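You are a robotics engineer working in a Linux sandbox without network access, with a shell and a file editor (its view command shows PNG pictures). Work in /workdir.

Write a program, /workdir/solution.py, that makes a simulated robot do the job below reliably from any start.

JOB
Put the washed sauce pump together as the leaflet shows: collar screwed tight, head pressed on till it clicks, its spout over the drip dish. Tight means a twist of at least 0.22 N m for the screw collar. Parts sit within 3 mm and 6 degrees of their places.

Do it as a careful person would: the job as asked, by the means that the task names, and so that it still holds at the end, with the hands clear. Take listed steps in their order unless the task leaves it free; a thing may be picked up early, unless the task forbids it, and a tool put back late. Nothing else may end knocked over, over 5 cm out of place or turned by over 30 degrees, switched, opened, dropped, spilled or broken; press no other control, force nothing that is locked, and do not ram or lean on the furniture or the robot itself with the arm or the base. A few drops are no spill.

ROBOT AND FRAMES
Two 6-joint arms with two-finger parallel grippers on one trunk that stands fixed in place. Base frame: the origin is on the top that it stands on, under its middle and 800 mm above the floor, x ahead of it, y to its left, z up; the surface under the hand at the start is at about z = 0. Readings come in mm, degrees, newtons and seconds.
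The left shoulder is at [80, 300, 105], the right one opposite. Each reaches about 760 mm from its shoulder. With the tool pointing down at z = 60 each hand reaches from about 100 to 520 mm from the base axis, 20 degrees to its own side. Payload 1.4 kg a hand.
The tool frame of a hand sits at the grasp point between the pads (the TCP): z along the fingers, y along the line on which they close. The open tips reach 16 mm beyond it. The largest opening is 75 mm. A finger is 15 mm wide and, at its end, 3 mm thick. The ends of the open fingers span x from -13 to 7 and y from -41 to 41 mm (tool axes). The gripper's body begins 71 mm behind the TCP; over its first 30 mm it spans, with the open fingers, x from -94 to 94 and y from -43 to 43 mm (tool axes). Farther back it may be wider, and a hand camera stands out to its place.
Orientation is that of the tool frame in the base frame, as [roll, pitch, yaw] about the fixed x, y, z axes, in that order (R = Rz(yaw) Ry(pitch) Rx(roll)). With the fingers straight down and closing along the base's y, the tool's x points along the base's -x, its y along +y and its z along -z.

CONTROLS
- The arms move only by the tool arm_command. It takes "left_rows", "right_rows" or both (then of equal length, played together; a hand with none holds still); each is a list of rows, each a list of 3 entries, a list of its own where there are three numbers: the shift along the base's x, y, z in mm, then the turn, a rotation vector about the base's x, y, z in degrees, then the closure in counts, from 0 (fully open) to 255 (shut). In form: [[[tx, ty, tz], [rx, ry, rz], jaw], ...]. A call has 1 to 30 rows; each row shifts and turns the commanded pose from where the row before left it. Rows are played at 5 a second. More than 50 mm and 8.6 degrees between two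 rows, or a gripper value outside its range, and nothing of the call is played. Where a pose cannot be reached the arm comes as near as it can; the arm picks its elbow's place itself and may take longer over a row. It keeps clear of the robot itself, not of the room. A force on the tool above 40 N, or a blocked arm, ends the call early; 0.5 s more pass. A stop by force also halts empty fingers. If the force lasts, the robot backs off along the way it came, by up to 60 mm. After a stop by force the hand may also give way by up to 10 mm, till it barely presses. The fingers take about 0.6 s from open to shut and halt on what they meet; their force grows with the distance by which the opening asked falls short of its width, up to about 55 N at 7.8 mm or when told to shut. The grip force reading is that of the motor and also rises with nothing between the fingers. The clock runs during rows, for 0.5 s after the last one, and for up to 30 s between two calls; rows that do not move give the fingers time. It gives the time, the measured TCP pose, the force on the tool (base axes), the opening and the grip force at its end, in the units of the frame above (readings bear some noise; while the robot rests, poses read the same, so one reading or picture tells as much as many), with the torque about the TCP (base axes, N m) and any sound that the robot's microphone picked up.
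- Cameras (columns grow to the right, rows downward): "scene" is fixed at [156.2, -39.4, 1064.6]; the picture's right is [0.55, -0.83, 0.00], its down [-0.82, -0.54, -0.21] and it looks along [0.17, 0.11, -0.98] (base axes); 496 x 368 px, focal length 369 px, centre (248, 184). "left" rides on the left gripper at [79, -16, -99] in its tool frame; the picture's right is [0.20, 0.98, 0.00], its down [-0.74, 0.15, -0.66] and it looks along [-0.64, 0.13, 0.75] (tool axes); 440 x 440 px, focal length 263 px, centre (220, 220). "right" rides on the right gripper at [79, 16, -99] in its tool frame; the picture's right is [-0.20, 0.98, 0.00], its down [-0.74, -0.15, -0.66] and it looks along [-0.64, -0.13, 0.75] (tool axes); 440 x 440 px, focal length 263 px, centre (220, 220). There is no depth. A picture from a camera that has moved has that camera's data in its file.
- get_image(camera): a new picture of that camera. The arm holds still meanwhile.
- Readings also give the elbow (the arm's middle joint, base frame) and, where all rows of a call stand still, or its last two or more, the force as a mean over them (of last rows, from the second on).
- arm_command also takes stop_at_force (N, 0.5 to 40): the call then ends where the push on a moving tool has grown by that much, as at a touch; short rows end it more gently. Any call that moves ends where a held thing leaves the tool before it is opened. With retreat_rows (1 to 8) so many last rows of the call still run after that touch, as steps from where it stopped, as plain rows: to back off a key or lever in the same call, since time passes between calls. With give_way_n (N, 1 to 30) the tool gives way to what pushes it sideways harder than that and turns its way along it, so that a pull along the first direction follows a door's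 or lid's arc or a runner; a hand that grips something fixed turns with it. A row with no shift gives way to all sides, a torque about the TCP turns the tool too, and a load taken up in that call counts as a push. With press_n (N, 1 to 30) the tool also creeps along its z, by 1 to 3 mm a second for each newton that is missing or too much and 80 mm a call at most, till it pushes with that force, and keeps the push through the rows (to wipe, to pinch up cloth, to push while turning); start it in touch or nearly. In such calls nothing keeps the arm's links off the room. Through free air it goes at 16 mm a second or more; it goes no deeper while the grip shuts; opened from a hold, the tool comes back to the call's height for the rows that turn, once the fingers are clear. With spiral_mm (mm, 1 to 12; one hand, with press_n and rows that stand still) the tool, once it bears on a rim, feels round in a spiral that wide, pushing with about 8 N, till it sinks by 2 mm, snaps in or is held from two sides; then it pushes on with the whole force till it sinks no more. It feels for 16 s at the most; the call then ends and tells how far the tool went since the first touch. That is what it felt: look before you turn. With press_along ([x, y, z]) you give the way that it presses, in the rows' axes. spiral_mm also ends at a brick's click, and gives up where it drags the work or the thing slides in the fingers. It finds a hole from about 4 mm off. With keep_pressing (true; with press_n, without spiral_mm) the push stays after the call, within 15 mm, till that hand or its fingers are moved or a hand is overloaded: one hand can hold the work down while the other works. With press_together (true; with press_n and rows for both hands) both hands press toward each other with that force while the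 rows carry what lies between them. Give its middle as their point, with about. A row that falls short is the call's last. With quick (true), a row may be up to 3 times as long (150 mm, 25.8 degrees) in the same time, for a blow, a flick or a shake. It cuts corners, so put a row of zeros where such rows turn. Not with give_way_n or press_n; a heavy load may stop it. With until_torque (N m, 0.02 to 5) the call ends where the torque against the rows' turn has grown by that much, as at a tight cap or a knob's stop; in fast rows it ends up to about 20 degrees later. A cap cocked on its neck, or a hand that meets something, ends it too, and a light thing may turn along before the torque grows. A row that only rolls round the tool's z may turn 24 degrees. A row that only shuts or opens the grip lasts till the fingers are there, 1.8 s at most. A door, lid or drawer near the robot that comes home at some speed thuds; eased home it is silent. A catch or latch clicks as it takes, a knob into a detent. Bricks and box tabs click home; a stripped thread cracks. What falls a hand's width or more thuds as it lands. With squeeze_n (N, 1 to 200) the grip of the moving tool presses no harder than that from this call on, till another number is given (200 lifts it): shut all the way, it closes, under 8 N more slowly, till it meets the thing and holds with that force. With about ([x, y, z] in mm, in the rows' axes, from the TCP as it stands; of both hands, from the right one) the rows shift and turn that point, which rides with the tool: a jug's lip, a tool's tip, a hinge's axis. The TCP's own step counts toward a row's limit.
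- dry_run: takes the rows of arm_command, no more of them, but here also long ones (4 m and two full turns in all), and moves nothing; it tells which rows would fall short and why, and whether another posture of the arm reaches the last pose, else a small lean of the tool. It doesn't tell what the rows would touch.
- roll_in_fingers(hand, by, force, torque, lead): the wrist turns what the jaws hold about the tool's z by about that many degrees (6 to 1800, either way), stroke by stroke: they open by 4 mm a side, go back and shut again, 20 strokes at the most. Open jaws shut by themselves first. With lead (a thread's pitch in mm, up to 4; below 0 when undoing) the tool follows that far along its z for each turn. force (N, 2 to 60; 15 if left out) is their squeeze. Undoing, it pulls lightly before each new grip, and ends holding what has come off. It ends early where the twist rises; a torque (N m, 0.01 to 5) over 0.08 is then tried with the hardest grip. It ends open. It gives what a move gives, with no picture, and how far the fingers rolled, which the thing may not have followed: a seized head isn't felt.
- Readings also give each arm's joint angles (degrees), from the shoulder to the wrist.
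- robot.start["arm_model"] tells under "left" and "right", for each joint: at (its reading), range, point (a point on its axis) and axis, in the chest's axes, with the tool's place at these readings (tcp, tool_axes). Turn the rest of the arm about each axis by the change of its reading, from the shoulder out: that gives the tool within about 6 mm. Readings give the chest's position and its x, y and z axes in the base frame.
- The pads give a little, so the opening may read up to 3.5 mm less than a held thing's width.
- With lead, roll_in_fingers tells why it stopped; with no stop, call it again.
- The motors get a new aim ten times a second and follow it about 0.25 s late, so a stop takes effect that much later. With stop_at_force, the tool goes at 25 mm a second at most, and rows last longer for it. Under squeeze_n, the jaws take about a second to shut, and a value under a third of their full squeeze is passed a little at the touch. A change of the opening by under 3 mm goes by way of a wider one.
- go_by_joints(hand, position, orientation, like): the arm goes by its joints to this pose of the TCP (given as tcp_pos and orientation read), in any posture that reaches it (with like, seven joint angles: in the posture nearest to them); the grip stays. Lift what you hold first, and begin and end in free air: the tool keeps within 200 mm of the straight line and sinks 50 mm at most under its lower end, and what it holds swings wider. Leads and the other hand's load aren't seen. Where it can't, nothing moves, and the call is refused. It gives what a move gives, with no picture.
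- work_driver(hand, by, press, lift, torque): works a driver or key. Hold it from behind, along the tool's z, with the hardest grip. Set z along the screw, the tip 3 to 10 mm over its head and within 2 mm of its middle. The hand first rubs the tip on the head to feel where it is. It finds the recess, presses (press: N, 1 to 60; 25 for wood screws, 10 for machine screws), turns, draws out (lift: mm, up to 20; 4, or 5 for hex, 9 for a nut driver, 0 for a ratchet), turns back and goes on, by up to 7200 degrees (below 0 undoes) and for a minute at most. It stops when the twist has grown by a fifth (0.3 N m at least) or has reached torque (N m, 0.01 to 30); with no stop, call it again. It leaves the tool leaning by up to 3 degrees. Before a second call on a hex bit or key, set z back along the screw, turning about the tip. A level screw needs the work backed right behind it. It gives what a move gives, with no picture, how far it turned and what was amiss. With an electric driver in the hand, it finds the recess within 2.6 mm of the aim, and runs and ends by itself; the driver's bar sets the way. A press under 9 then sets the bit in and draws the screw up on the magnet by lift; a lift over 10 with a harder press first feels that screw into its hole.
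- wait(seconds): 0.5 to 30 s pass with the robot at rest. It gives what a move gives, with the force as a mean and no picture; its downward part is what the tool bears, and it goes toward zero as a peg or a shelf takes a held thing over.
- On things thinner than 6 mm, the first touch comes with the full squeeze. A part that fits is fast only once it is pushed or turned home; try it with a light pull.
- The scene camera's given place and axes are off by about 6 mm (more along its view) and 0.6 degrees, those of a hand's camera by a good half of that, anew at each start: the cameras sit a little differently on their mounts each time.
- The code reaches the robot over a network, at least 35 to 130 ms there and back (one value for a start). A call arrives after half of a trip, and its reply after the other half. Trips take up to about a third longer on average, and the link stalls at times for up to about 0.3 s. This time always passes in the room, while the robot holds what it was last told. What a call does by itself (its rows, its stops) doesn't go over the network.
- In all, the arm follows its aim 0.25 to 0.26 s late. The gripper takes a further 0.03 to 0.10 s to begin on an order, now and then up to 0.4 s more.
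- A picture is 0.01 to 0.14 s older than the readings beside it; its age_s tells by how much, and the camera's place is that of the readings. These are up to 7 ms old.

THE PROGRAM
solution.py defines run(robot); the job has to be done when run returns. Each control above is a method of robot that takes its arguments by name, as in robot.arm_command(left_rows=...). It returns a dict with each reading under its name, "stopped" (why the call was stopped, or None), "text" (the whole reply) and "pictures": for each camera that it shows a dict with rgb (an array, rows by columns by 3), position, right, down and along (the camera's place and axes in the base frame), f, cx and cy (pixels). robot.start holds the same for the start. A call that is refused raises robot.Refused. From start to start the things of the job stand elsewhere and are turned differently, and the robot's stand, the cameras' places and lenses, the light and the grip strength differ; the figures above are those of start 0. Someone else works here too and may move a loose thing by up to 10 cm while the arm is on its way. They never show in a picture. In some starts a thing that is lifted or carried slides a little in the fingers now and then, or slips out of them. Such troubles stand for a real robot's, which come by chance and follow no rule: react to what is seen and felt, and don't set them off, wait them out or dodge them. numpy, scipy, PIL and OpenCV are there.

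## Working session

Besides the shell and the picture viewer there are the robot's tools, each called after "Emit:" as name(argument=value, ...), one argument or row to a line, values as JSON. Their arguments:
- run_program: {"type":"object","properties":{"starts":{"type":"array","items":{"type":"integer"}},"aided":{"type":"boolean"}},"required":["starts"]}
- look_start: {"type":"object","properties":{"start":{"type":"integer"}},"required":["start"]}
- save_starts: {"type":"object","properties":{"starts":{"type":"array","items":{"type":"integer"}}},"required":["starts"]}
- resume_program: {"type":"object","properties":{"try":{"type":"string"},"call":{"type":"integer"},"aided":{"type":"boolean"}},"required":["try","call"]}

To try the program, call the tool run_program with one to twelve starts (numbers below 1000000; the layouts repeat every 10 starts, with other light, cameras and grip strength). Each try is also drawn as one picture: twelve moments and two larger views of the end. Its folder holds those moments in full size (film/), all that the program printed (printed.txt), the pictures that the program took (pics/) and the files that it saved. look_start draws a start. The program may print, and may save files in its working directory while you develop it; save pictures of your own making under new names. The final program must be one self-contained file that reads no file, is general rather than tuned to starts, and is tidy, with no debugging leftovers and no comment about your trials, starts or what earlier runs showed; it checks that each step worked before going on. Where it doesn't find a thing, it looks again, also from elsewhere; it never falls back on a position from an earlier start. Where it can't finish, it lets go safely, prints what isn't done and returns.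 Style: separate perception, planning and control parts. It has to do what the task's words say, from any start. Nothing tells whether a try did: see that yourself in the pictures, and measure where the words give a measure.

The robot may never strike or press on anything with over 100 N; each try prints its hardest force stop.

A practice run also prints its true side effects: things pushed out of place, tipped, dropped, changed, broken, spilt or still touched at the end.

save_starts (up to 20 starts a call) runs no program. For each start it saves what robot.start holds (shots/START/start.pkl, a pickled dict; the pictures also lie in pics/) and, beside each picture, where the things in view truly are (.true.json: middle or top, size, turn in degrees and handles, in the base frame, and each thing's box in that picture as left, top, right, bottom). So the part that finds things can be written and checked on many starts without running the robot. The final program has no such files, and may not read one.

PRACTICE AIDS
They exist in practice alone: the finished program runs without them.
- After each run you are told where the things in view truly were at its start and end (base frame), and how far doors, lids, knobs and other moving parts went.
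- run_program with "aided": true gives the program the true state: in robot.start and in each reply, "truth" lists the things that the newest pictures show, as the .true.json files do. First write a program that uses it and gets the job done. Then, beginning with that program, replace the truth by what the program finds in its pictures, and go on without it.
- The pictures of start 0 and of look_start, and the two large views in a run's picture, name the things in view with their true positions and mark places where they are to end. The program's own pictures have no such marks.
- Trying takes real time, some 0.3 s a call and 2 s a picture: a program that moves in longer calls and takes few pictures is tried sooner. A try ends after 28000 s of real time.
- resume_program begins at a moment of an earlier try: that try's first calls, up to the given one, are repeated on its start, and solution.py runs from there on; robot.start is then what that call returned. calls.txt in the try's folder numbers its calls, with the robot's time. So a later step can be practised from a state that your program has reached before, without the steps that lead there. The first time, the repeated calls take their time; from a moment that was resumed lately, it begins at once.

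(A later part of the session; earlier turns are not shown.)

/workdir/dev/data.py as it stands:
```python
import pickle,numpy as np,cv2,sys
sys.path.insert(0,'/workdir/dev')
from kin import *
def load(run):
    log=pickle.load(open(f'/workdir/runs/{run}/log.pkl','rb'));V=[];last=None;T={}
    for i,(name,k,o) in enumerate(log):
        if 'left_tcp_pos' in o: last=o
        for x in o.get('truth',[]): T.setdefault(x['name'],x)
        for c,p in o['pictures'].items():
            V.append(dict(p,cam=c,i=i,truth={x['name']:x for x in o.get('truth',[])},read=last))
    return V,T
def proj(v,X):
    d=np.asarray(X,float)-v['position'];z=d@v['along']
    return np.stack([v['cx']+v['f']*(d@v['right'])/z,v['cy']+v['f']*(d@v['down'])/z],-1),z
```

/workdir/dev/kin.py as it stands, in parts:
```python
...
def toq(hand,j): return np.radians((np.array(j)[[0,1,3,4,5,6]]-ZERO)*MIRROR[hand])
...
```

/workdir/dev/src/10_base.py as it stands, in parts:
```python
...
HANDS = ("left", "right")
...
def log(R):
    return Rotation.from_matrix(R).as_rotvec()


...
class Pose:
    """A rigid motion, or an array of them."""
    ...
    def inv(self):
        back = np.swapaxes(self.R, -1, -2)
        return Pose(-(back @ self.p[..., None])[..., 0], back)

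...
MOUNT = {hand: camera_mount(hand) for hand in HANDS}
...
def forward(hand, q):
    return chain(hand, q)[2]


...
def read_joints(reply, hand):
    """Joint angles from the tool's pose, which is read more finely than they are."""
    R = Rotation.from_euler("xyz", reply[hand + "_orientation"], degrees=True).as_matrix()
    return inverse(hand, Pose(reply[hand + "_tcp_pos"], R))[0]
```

View /workdir/dev/v/a.png

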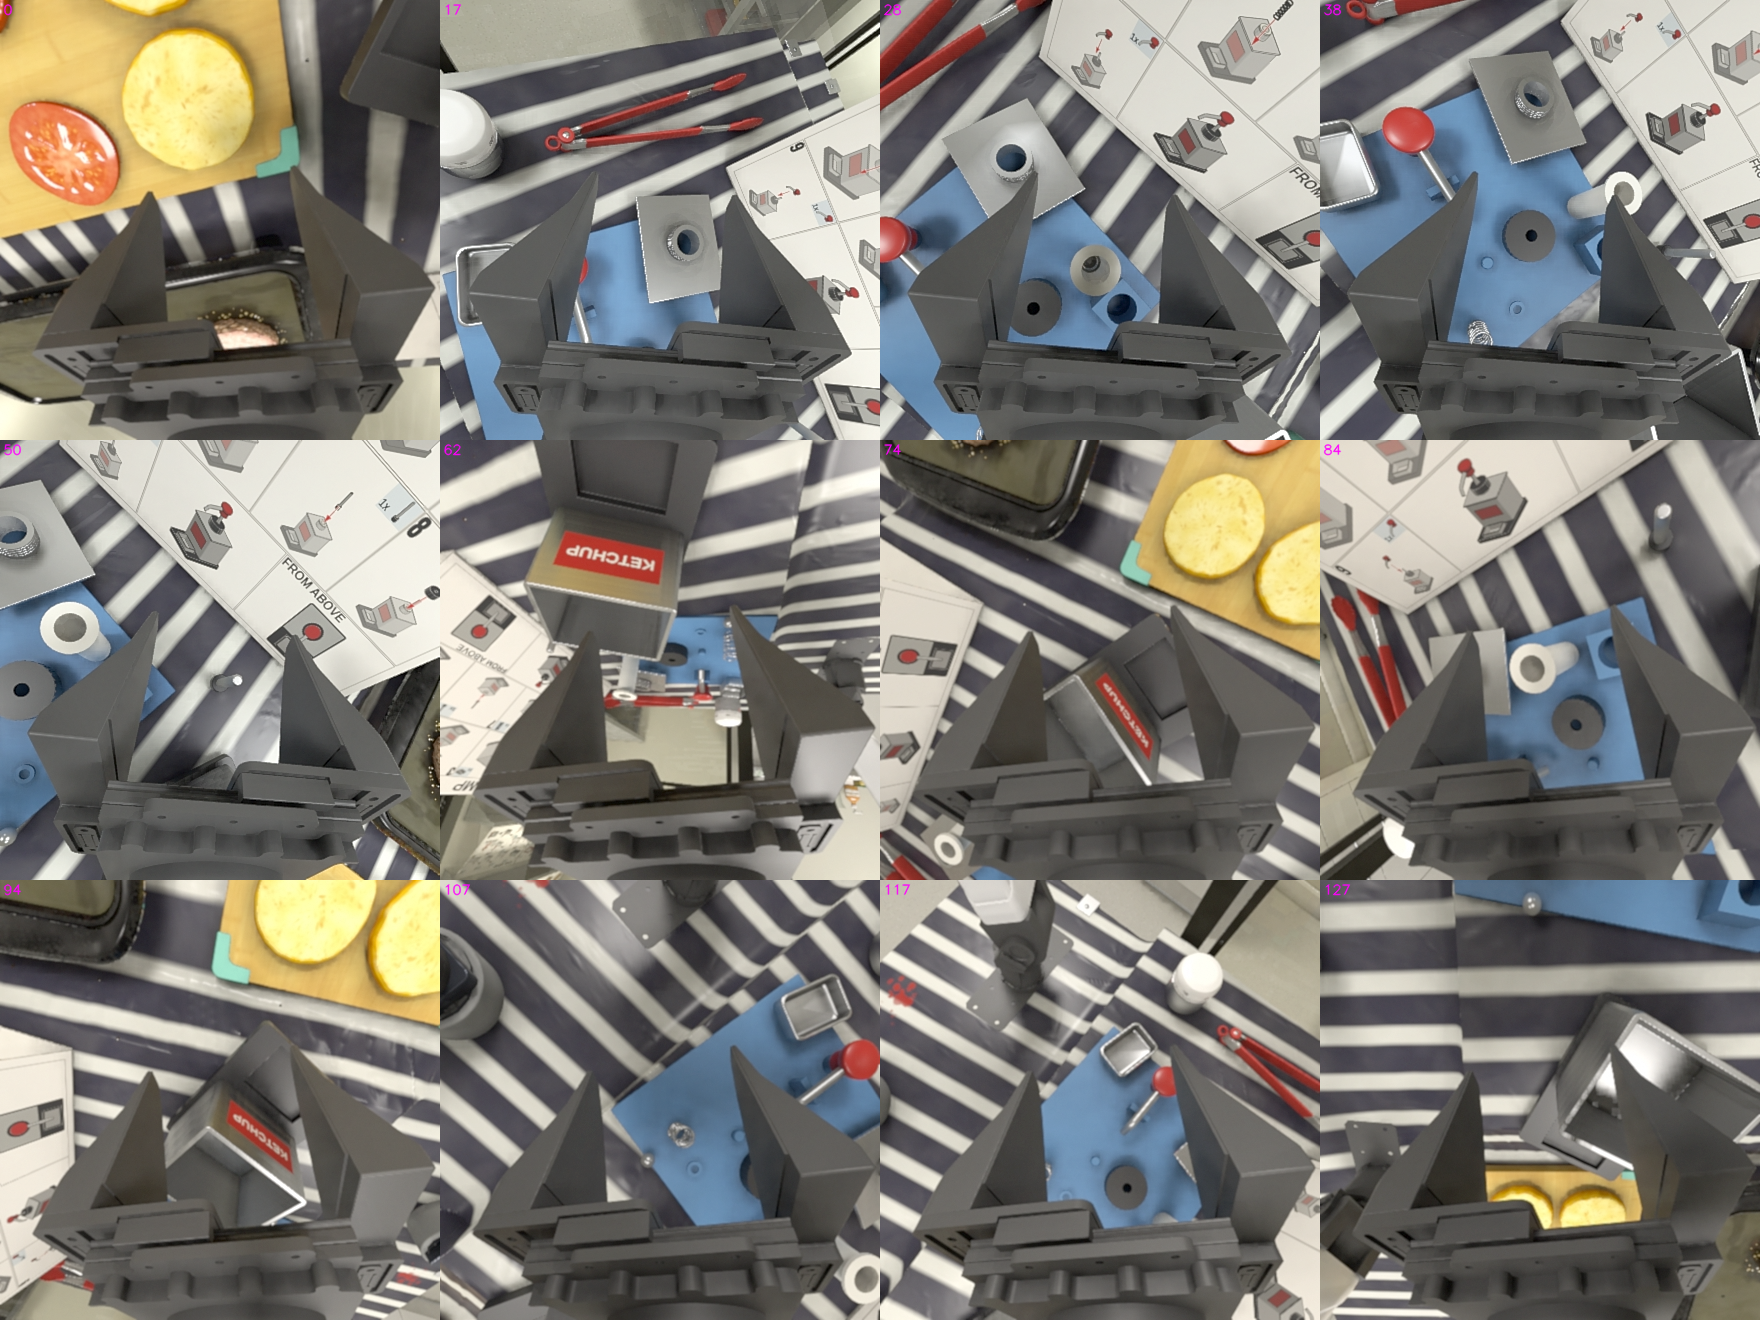

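```bash
cd /workdir; cat dev/exp3.py; head -c 2500 runs/005_start8/out.txt; cat > dev/t.py <<'E'
import pickle
exec(open('dev/src/10_base.py').read())
np.set_printoptions(precision=3,suppress=True,linewidth=170)
for s in range(0,20,3):
    d=pickle.load(open(f'shots/{s}/start.pkl','rb'))
    for h in HANDS:
        p=d['pictures'][h];t=forward(h,read_joints(d,h));c=Pose(p['position'],np.c_[p['right'],p['down'],p['along']]);m=t.inv()@c
        print(s,h,m.p,np.degrees(log(m.R@MOUNT[h].R.T)),p['f'],p['cx'],p['rgb'].shape,d['chest position'])
print({k:v for k,v in p.items() if k!='rgb'}); print([k for k in d])
E
python3 dev/t.py
```

```text
def run(robot):
    r=Rec(robot);h='right';f=open('out.txt','w')
    def step(rows,tag,**k):
        o=r.call('arm_command',right_rows=r.rows(h,rows),**k);p,R=r.pose(h);q=toq(h,o['right_joint angles']);qc=ik(h,*r.cmd[h])[0]
        print(tag,'cmd',(r.cmd[h][0]-P).round(1),'at',(p-P).round(1),'dq',np.degrees(q-qc).round(1),'F',o['right_wrist_force'],o['stopped'] or '',file=f)
    p,R=r.cmd[h]; r.go(h,p+[0,0,30],R,joint=False); r.go(h,p+[0,0,110],tool(0,-25),joint=False)
    P=np.array([290.,-137,240]);R=tool(35,-35);r.go(h,P,R)
    for i in range(2): step([(P,R)]*5,'still')
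    for ax in np.eye(3):
        for s in (1,2,3,4,5,4,3,2,1,0,-1,-2,-1,0): step([(P+ax*s,R)],'step')
    for k in range(4):
        d=np.array([(5,3,0),(-4,4,3),(0,-5,-4),(3,3,5)][k]);step([(P+d*2,R)]*2,'away');step([(P,R)],'back')
        q=ik(h,P,R)[0];step([fk(h,q+np.radians(a)*np.array([.7,1,-1,1,1,1])) for a in(.8,-.65,.5,-.4,.3,-.2,.1,0)],'dither')
    r.jaw[h]=255
    P=np.array([290.,30,150]);R=tool(55,-35);r.go(h,P+[0,0,80],R);r.go(h,P,R,joint=False);P=np.array([330.,40,66]);r.go(h,P+[0,0,14],R,joint=False)
    for s in list(range(10,-22,-2))+[-14,-8,0,10]: step([(P+[0,0,s],R)]*3,'press')
    step([(P+[0,0,-25],R)],'touch',stop_at_force=8)
    for i in range(3): step([(r.cmd[h][0]+[0,0,5],R)],'after')
    print(r.log[-4][2]['text'],file=f)
still cmd [0. 0. 0.] at [-0.3  2.   0.4] dq [ 0.2  0.5 -0.6  0.5  0.3 -0. ] F [1.3, -0.2, 0.7] 
still cmd [0. 0. 0.] at [-0.3  2.   0.4] dq [ 0.2  0.5 -0.6  0.5  0.3 -0. ] F [-0.4, -0.5, 0.9] 
step cmd [1. 0. 0.] at [0.3 1.7 0.6] dq [ 0.1  0.4 -0.6  0.5  0.3  0.1] F [-1.1, -0.1, -0.7] 
step cmd [2. 0. 0.] at [0.6 1.3 0.6] dq [ 0.3  0.2 -0.5  0.6  0.2  0.2] F [0.4, -0.7, 0.3] 
step cmd [3. 0. 0.] at [ 2.  -0.4  0.4] dq [ 0.   0.2 -0.4  0.6  0.1  0.1] F [-0.4, 0.1, 0.5] 
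step cmd [4. 0. 0.] at [ 2.4 -0.1  0. ] dq [ 0.2  0.1 -0.2  0.6 -0.   0.2] F [0.1, 0.7, 1.5] 
step cmd [5. 0. 0.] at [2.7 0.2 0.1] dq [ 0.3  0.  -0.1  0.6 -0.1  0.4] F [-0.9, 0.4, -0.4] 
step cmd [4. 0. 0.] at [2.5 0.3 0.1] dq [ 0.2  0.1 -0.2  0.6 -0.1  0.2] F [-0.9, -0.3, 0.0] 
step cmd [3. 0. 0.] at [2.7 0.1 0. ] dq [ 0.   0.3 -0.4  0.4  0.1  0.1] F [-1.2, 0.3, -1.3] 
step cmd [2. 0. 0.] at [ 2.   0.9 -0.2] dq [ 0.1  0.4 -0.5  0.4  0.1  0. ] F [0.3, 0.9, 0.1] 
step cmd [1. 0. 0.] at [ 2.1  0.7 -0.1] dq [-0.2  0.6 -0.6  0.3  0.3 -0.1] F [0.6, 0.0, -0.1] 
step cmd [0. 0. 0.] at [1.8 0.8 0. ] dq [-0.2  0.6 -0.6  0.3  0.3 -0.2] F [0.9, 0.7, -0.4] 
step cmd [-1.  0.  0.] at [1.1 0.3 1.2] dq [-0.4  0.5 -0.7  0.3  0.4 -0.4] F [0.2, 0.0, 0.6] 
step cmd [-2.  0.  0.] at [0.1 0.8 0.5] dq [-0.3  0.7 -0.6  0.2  0.4 -0.3] F [1.0, 0.4, 0.0] 
step cmd [-1.  0.  0.] at [0.1 0.8 0.5] dq [-0.2  0.5 -0.5  0.2  0.3 -0.2] F [1.1, 0.4, 1.2] 
step cmd [0. 0. 0.] at [ 0.   0.1 -0.5] dq [-0.1  0.2 -0.2  0.3  0.2 -0. ] F [1.3, 1.3, 1.0] 
step cmd [0. 1. 0.] at [ 0.   0.4 -0.6] dq [-0.2  0.2 -0.1  0.3  0.4 -0.2] F [-0.6, -0.7, -0.8] 
step cmd [0. 2. 0.] at [-0.1  0.6 -0.5] dq [-0.4  0.1 -0.   0.3  0.4 -0.3] F [-3.0, -1.6, -3.6] 
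step cmd [0. 3. 0.] at [-0.2  1.6 -0.8] dq [-0.4  0.1 -0.1  0.4  0.4 -0.3] F [0.0, -0.1, -1.2] 
step cmd [0. 4. 0.] at [-0.4  3.6  0.3] dq [-0.1  0.2 -0.3  0.4  0.3 -0.2] F [0.8, -1.6, 0.2] 
step cmd [0. 5. 0.] at [-0.5  4.5 -0.2] dq [-0.2  0.3 -0.2  0.4  0.3 -0.3] F [0.0, -1.2, -1.0] 
step cmd [0. 4. 0.] at [-0.6  4.4 -0.1] dq [-0.   0.3 -0.3  0.4  0.2 -0.1] F [0.8, -0.7, -0.8] 
step cmd [0. 3. 0.] at [ 0.2  3.4 -0.3] dq [-0.   0.4 -0.4  0.4  0.2  0.1] F [1.2, 1.6, 0.2] 
step cmd [0. 2. 0.] at [0.6 2.6 0.2] dq [-0.   0.4 -0.4  0.3  0.1  0. ] F [0.6, 0.6, 0.8] 
step cmd [0. 1. 0.] at [1.3 1.7 0.1] dq [-0.1  0.5 -0.5  0.3  0.1 -0. ] F [-0.8, 0.8, 0.6] 
step cmd [0. 0. 0.] at [1.3 1.7 0.1] dq [ 0.1  0.6 -0.6  0.3 -0.1  0.2] F [-0.3, 0.7, -0.3] 
step cmd [ 0. -1.  0.] at [1.4 0.2 1.4] dq [-0.  0 left [ 79.095 -16.212 -98.975] [ 0.023 -0.022 -0.016] 263.0 220.0 (440, 440, 3) [-0.1, -0.0, 105.1]
0 right [ 77.792  17.214 -98.456] [ 0.004  0.006 -0.061] 263.0 220.0 (440, 440, 3) [-0.1, -0.0, 105.1]
3 left [ 77.457 -16.411 -97.591] [-0.037 -0.093 -0.034] 263.0 220.0 (440, 440, 3) [-0.1, 0.1, 105.1]
3 right [ 80.444  16.244 -98.529] [-0.016 -0.087  0.061] 263.0 220.0 (440, 440, 3) [-0.1, 0.1, 105.1]
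6 left [ 78.923 -16.319 -99.084] [-0.033 -0.103 -0.052] 263.0 220.0 (440, 440, 3) [-0.1, -0.4, 105.1]
6 right [ 79.556  15.545 -98.865] [-0.033 -0.084 -0.014] 263.0 220.0 (440, 440, 3) [-0.1, -0.4, 105.1]
9 left [ 78.896 -16.12  -99.186] [-0.05  -0.029 -0.024] 263.0 220.0 (440, 440, 3) [0.1, -0.2, 105.2]
9 right [ 78.447  17.119 -98.793] [ 0.039 -0.002 -0.024] 263.0 220.0 (440, 440, 3) [0.1, -0.2, 105.2]
12 left [ 79.102 -16.486 -99.246] [-0.042 -0.083 -0.032] 263.0 220.0 (440, 440, 3) [-0.1, -0.0, 105.1]
12 right [ 79.691  17.25  -98.723] [ 0.044 -0.129 -0.031] 263.0 220.0 (440, 440, 3) [-0.1, -0.0, 105.1]
15 left [ 79.27  -16.457 -98.88 ] [-0.079 -0.037  0.044] 263.0 220.0 (440, 440, 3) [0.1, -0.1, 105.0]
15 right [ 78.476  17.614 -98.13 ] [ 0.016  0.002 -0.052] 263.0 220.0 (440, 440, 3) [0.1, -0.1, 105.0]
18 left [ 79.32  -16.446 -99.001] [ 0.034 -0.084 -0.123] 263.0 220.0 (440, 440, 3) [0.1, -0.0, 104.9]
18 right [ 80.53   16.234 -98.244] [ 0.04  -0.041 -0.105] 263.0 220.0 (440, 440, 3) [0.1, -0.0, 104.9]
{'position': array([ 320.6, -280.8,  227.5]), 'right': array([ 0.203,  0.979, -0.003]), 'down': array([ 0.751, -0.154,  0.642]), 'along': array([ 0.628, -0.132, -0.767]), 'f': 263.0, 'cx': 220.0, 'cy': 220.0, 'age_s': 0.044}
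['stopped', 'text', 't', 'left_tcp_pos', 'left_orientation', 'left_wrist_force', 'left_wrist_torque', 'left_finger_gap', 'left_finger_force', 'left_joint angles', 'left_elbow', 'right_tcp_pos', 'right_orientation', 'right_wrist_force', 'right_wrist_torque', 'right_finger_gap', 'right_finger_force', 'right_joint angles', 'right_elbow', 'chest position', 'chest axes', 'pictures', 'arm_model']
```

```bash
cd /workdir; cat > dev/t.py <<'E'
import pickle,sys
sys.path.insert(0,'dev')
from data import load,toq
exec(open('dev/src/10_base.py').read())
np.set_printoptions(precision=2,suppress=True,linewidth=170)
for run in('004_start3','004_start8'):
  V,T=load(run)
  for h in HANDS:
    M=[];Q=[];W=[]
    for p in V:
        if p['cam']!=h: continue
        d=p['read'];q=read_joints(d,h);t=forward(h,q);c=Pose(p['position'],np.c_[p['right'],p['down'],p['along']]);m=t.inv()@c
        M.append(np.r_[m.p,np.degrees(log(m.R@MOUNT[h].R.T))]);Q.append(np.degrees(q-toq(h,d[h+'_joint angles'])));W.append(t.p-forward(h,toq(h,d[h+'_joint angles'])).p)
    print(run,h,np.mean(M,0),np.std(M,0),'\n  dq',np.mean(Q,0),np.std(Q,0),'dp',np.mean(W,0),np.std(W,0))
print(np.array(M)[:12])
E
python3 dev/t.py
```

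```text
004_start3 left [ 77.47 -16.1  -97.61  -0.04  -0.07   0.03] [0.32 0.29 0.23 0.04 0.04 0.04] 
  dq [ 0.01  0.01 -0.02  0.01  0.01  0.01] [0.03 0.05 0.05 0.06 0.05 0.04] dp [0.07 0.09 0.06] [0.13 0.18 0.24]
004_start3 right [ 78.98  16.41 -98.86   0.01  -0.08   0.03] [1.02 1.03 0.49 0.04 0.04 0.03] 
  dq [ 0.01  0.   -0.    0.    0.   -0.  ] [0.03 0.06 0.08 0.07 0.04 0.05] dp [-0.05  0.06 -0.03] [0.23 0.23 0.24]
004_start8 left [ 78.86 -16.3  -99.27  -0.02  -0.08  -0.03] [0.33 0.27 0.2  0.08 0.05 0.07] 
  dq [-0.01  0.04 -0.04  0.02 -0.   -0.02] [0.04 0.06 0.08 0.08 0.05 0.06] dp [ 0.04 -0.07 -0.06] [0.2  0.17 0.3 ]
004_start8 right [ 78.54  15.94 -98.68   0.02  -0.11  -0.01] [0.64 0.94 0.38 0.05 0.09 0.05] 
  dq [-0.03 -0.02  0.04 -0.03  0.02 -0.02] [0.05 0.06 0.09 0.06 0.04 0.06] dp [ 0.03 -0.08 -0.07] [0.21 0.23 0.31]
[[ 78.64  17.44 -98.68  -0.05   0.03  -0.07]
 [ 78.3   15.98 -98.28  -0.05  -0.15   0.02]
 [ 78.4   15.39 -98.39   0.01  -0.16   0.  ]
 [ 78.31  15.45 -98.36   0.1   -0.04   0.02]
 [ 78.34  14.99 -98.01   0.02  -0.17  -0.12]
 [ 78.52  16.27 -98.     0.07  -0.3    0.1 ]
 [ 78.1   15.49 -98.76   0.04  -0.19  -0.03]
 [ 78.26  15.65 -98.53   0.11  -0.12   0.01]
 [ 78.41  15.01 -98.73   0.08  -0.13  -0.02]
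 [ 78.46  15.69 -98.4    0.06  -0.17   0.  ]
 [ 78.5   15.19 -98.53   0.03  -0.12   0.05]
 [ 77.84  15.19 -99.53   0.03  -0.15  -0.05]]
```

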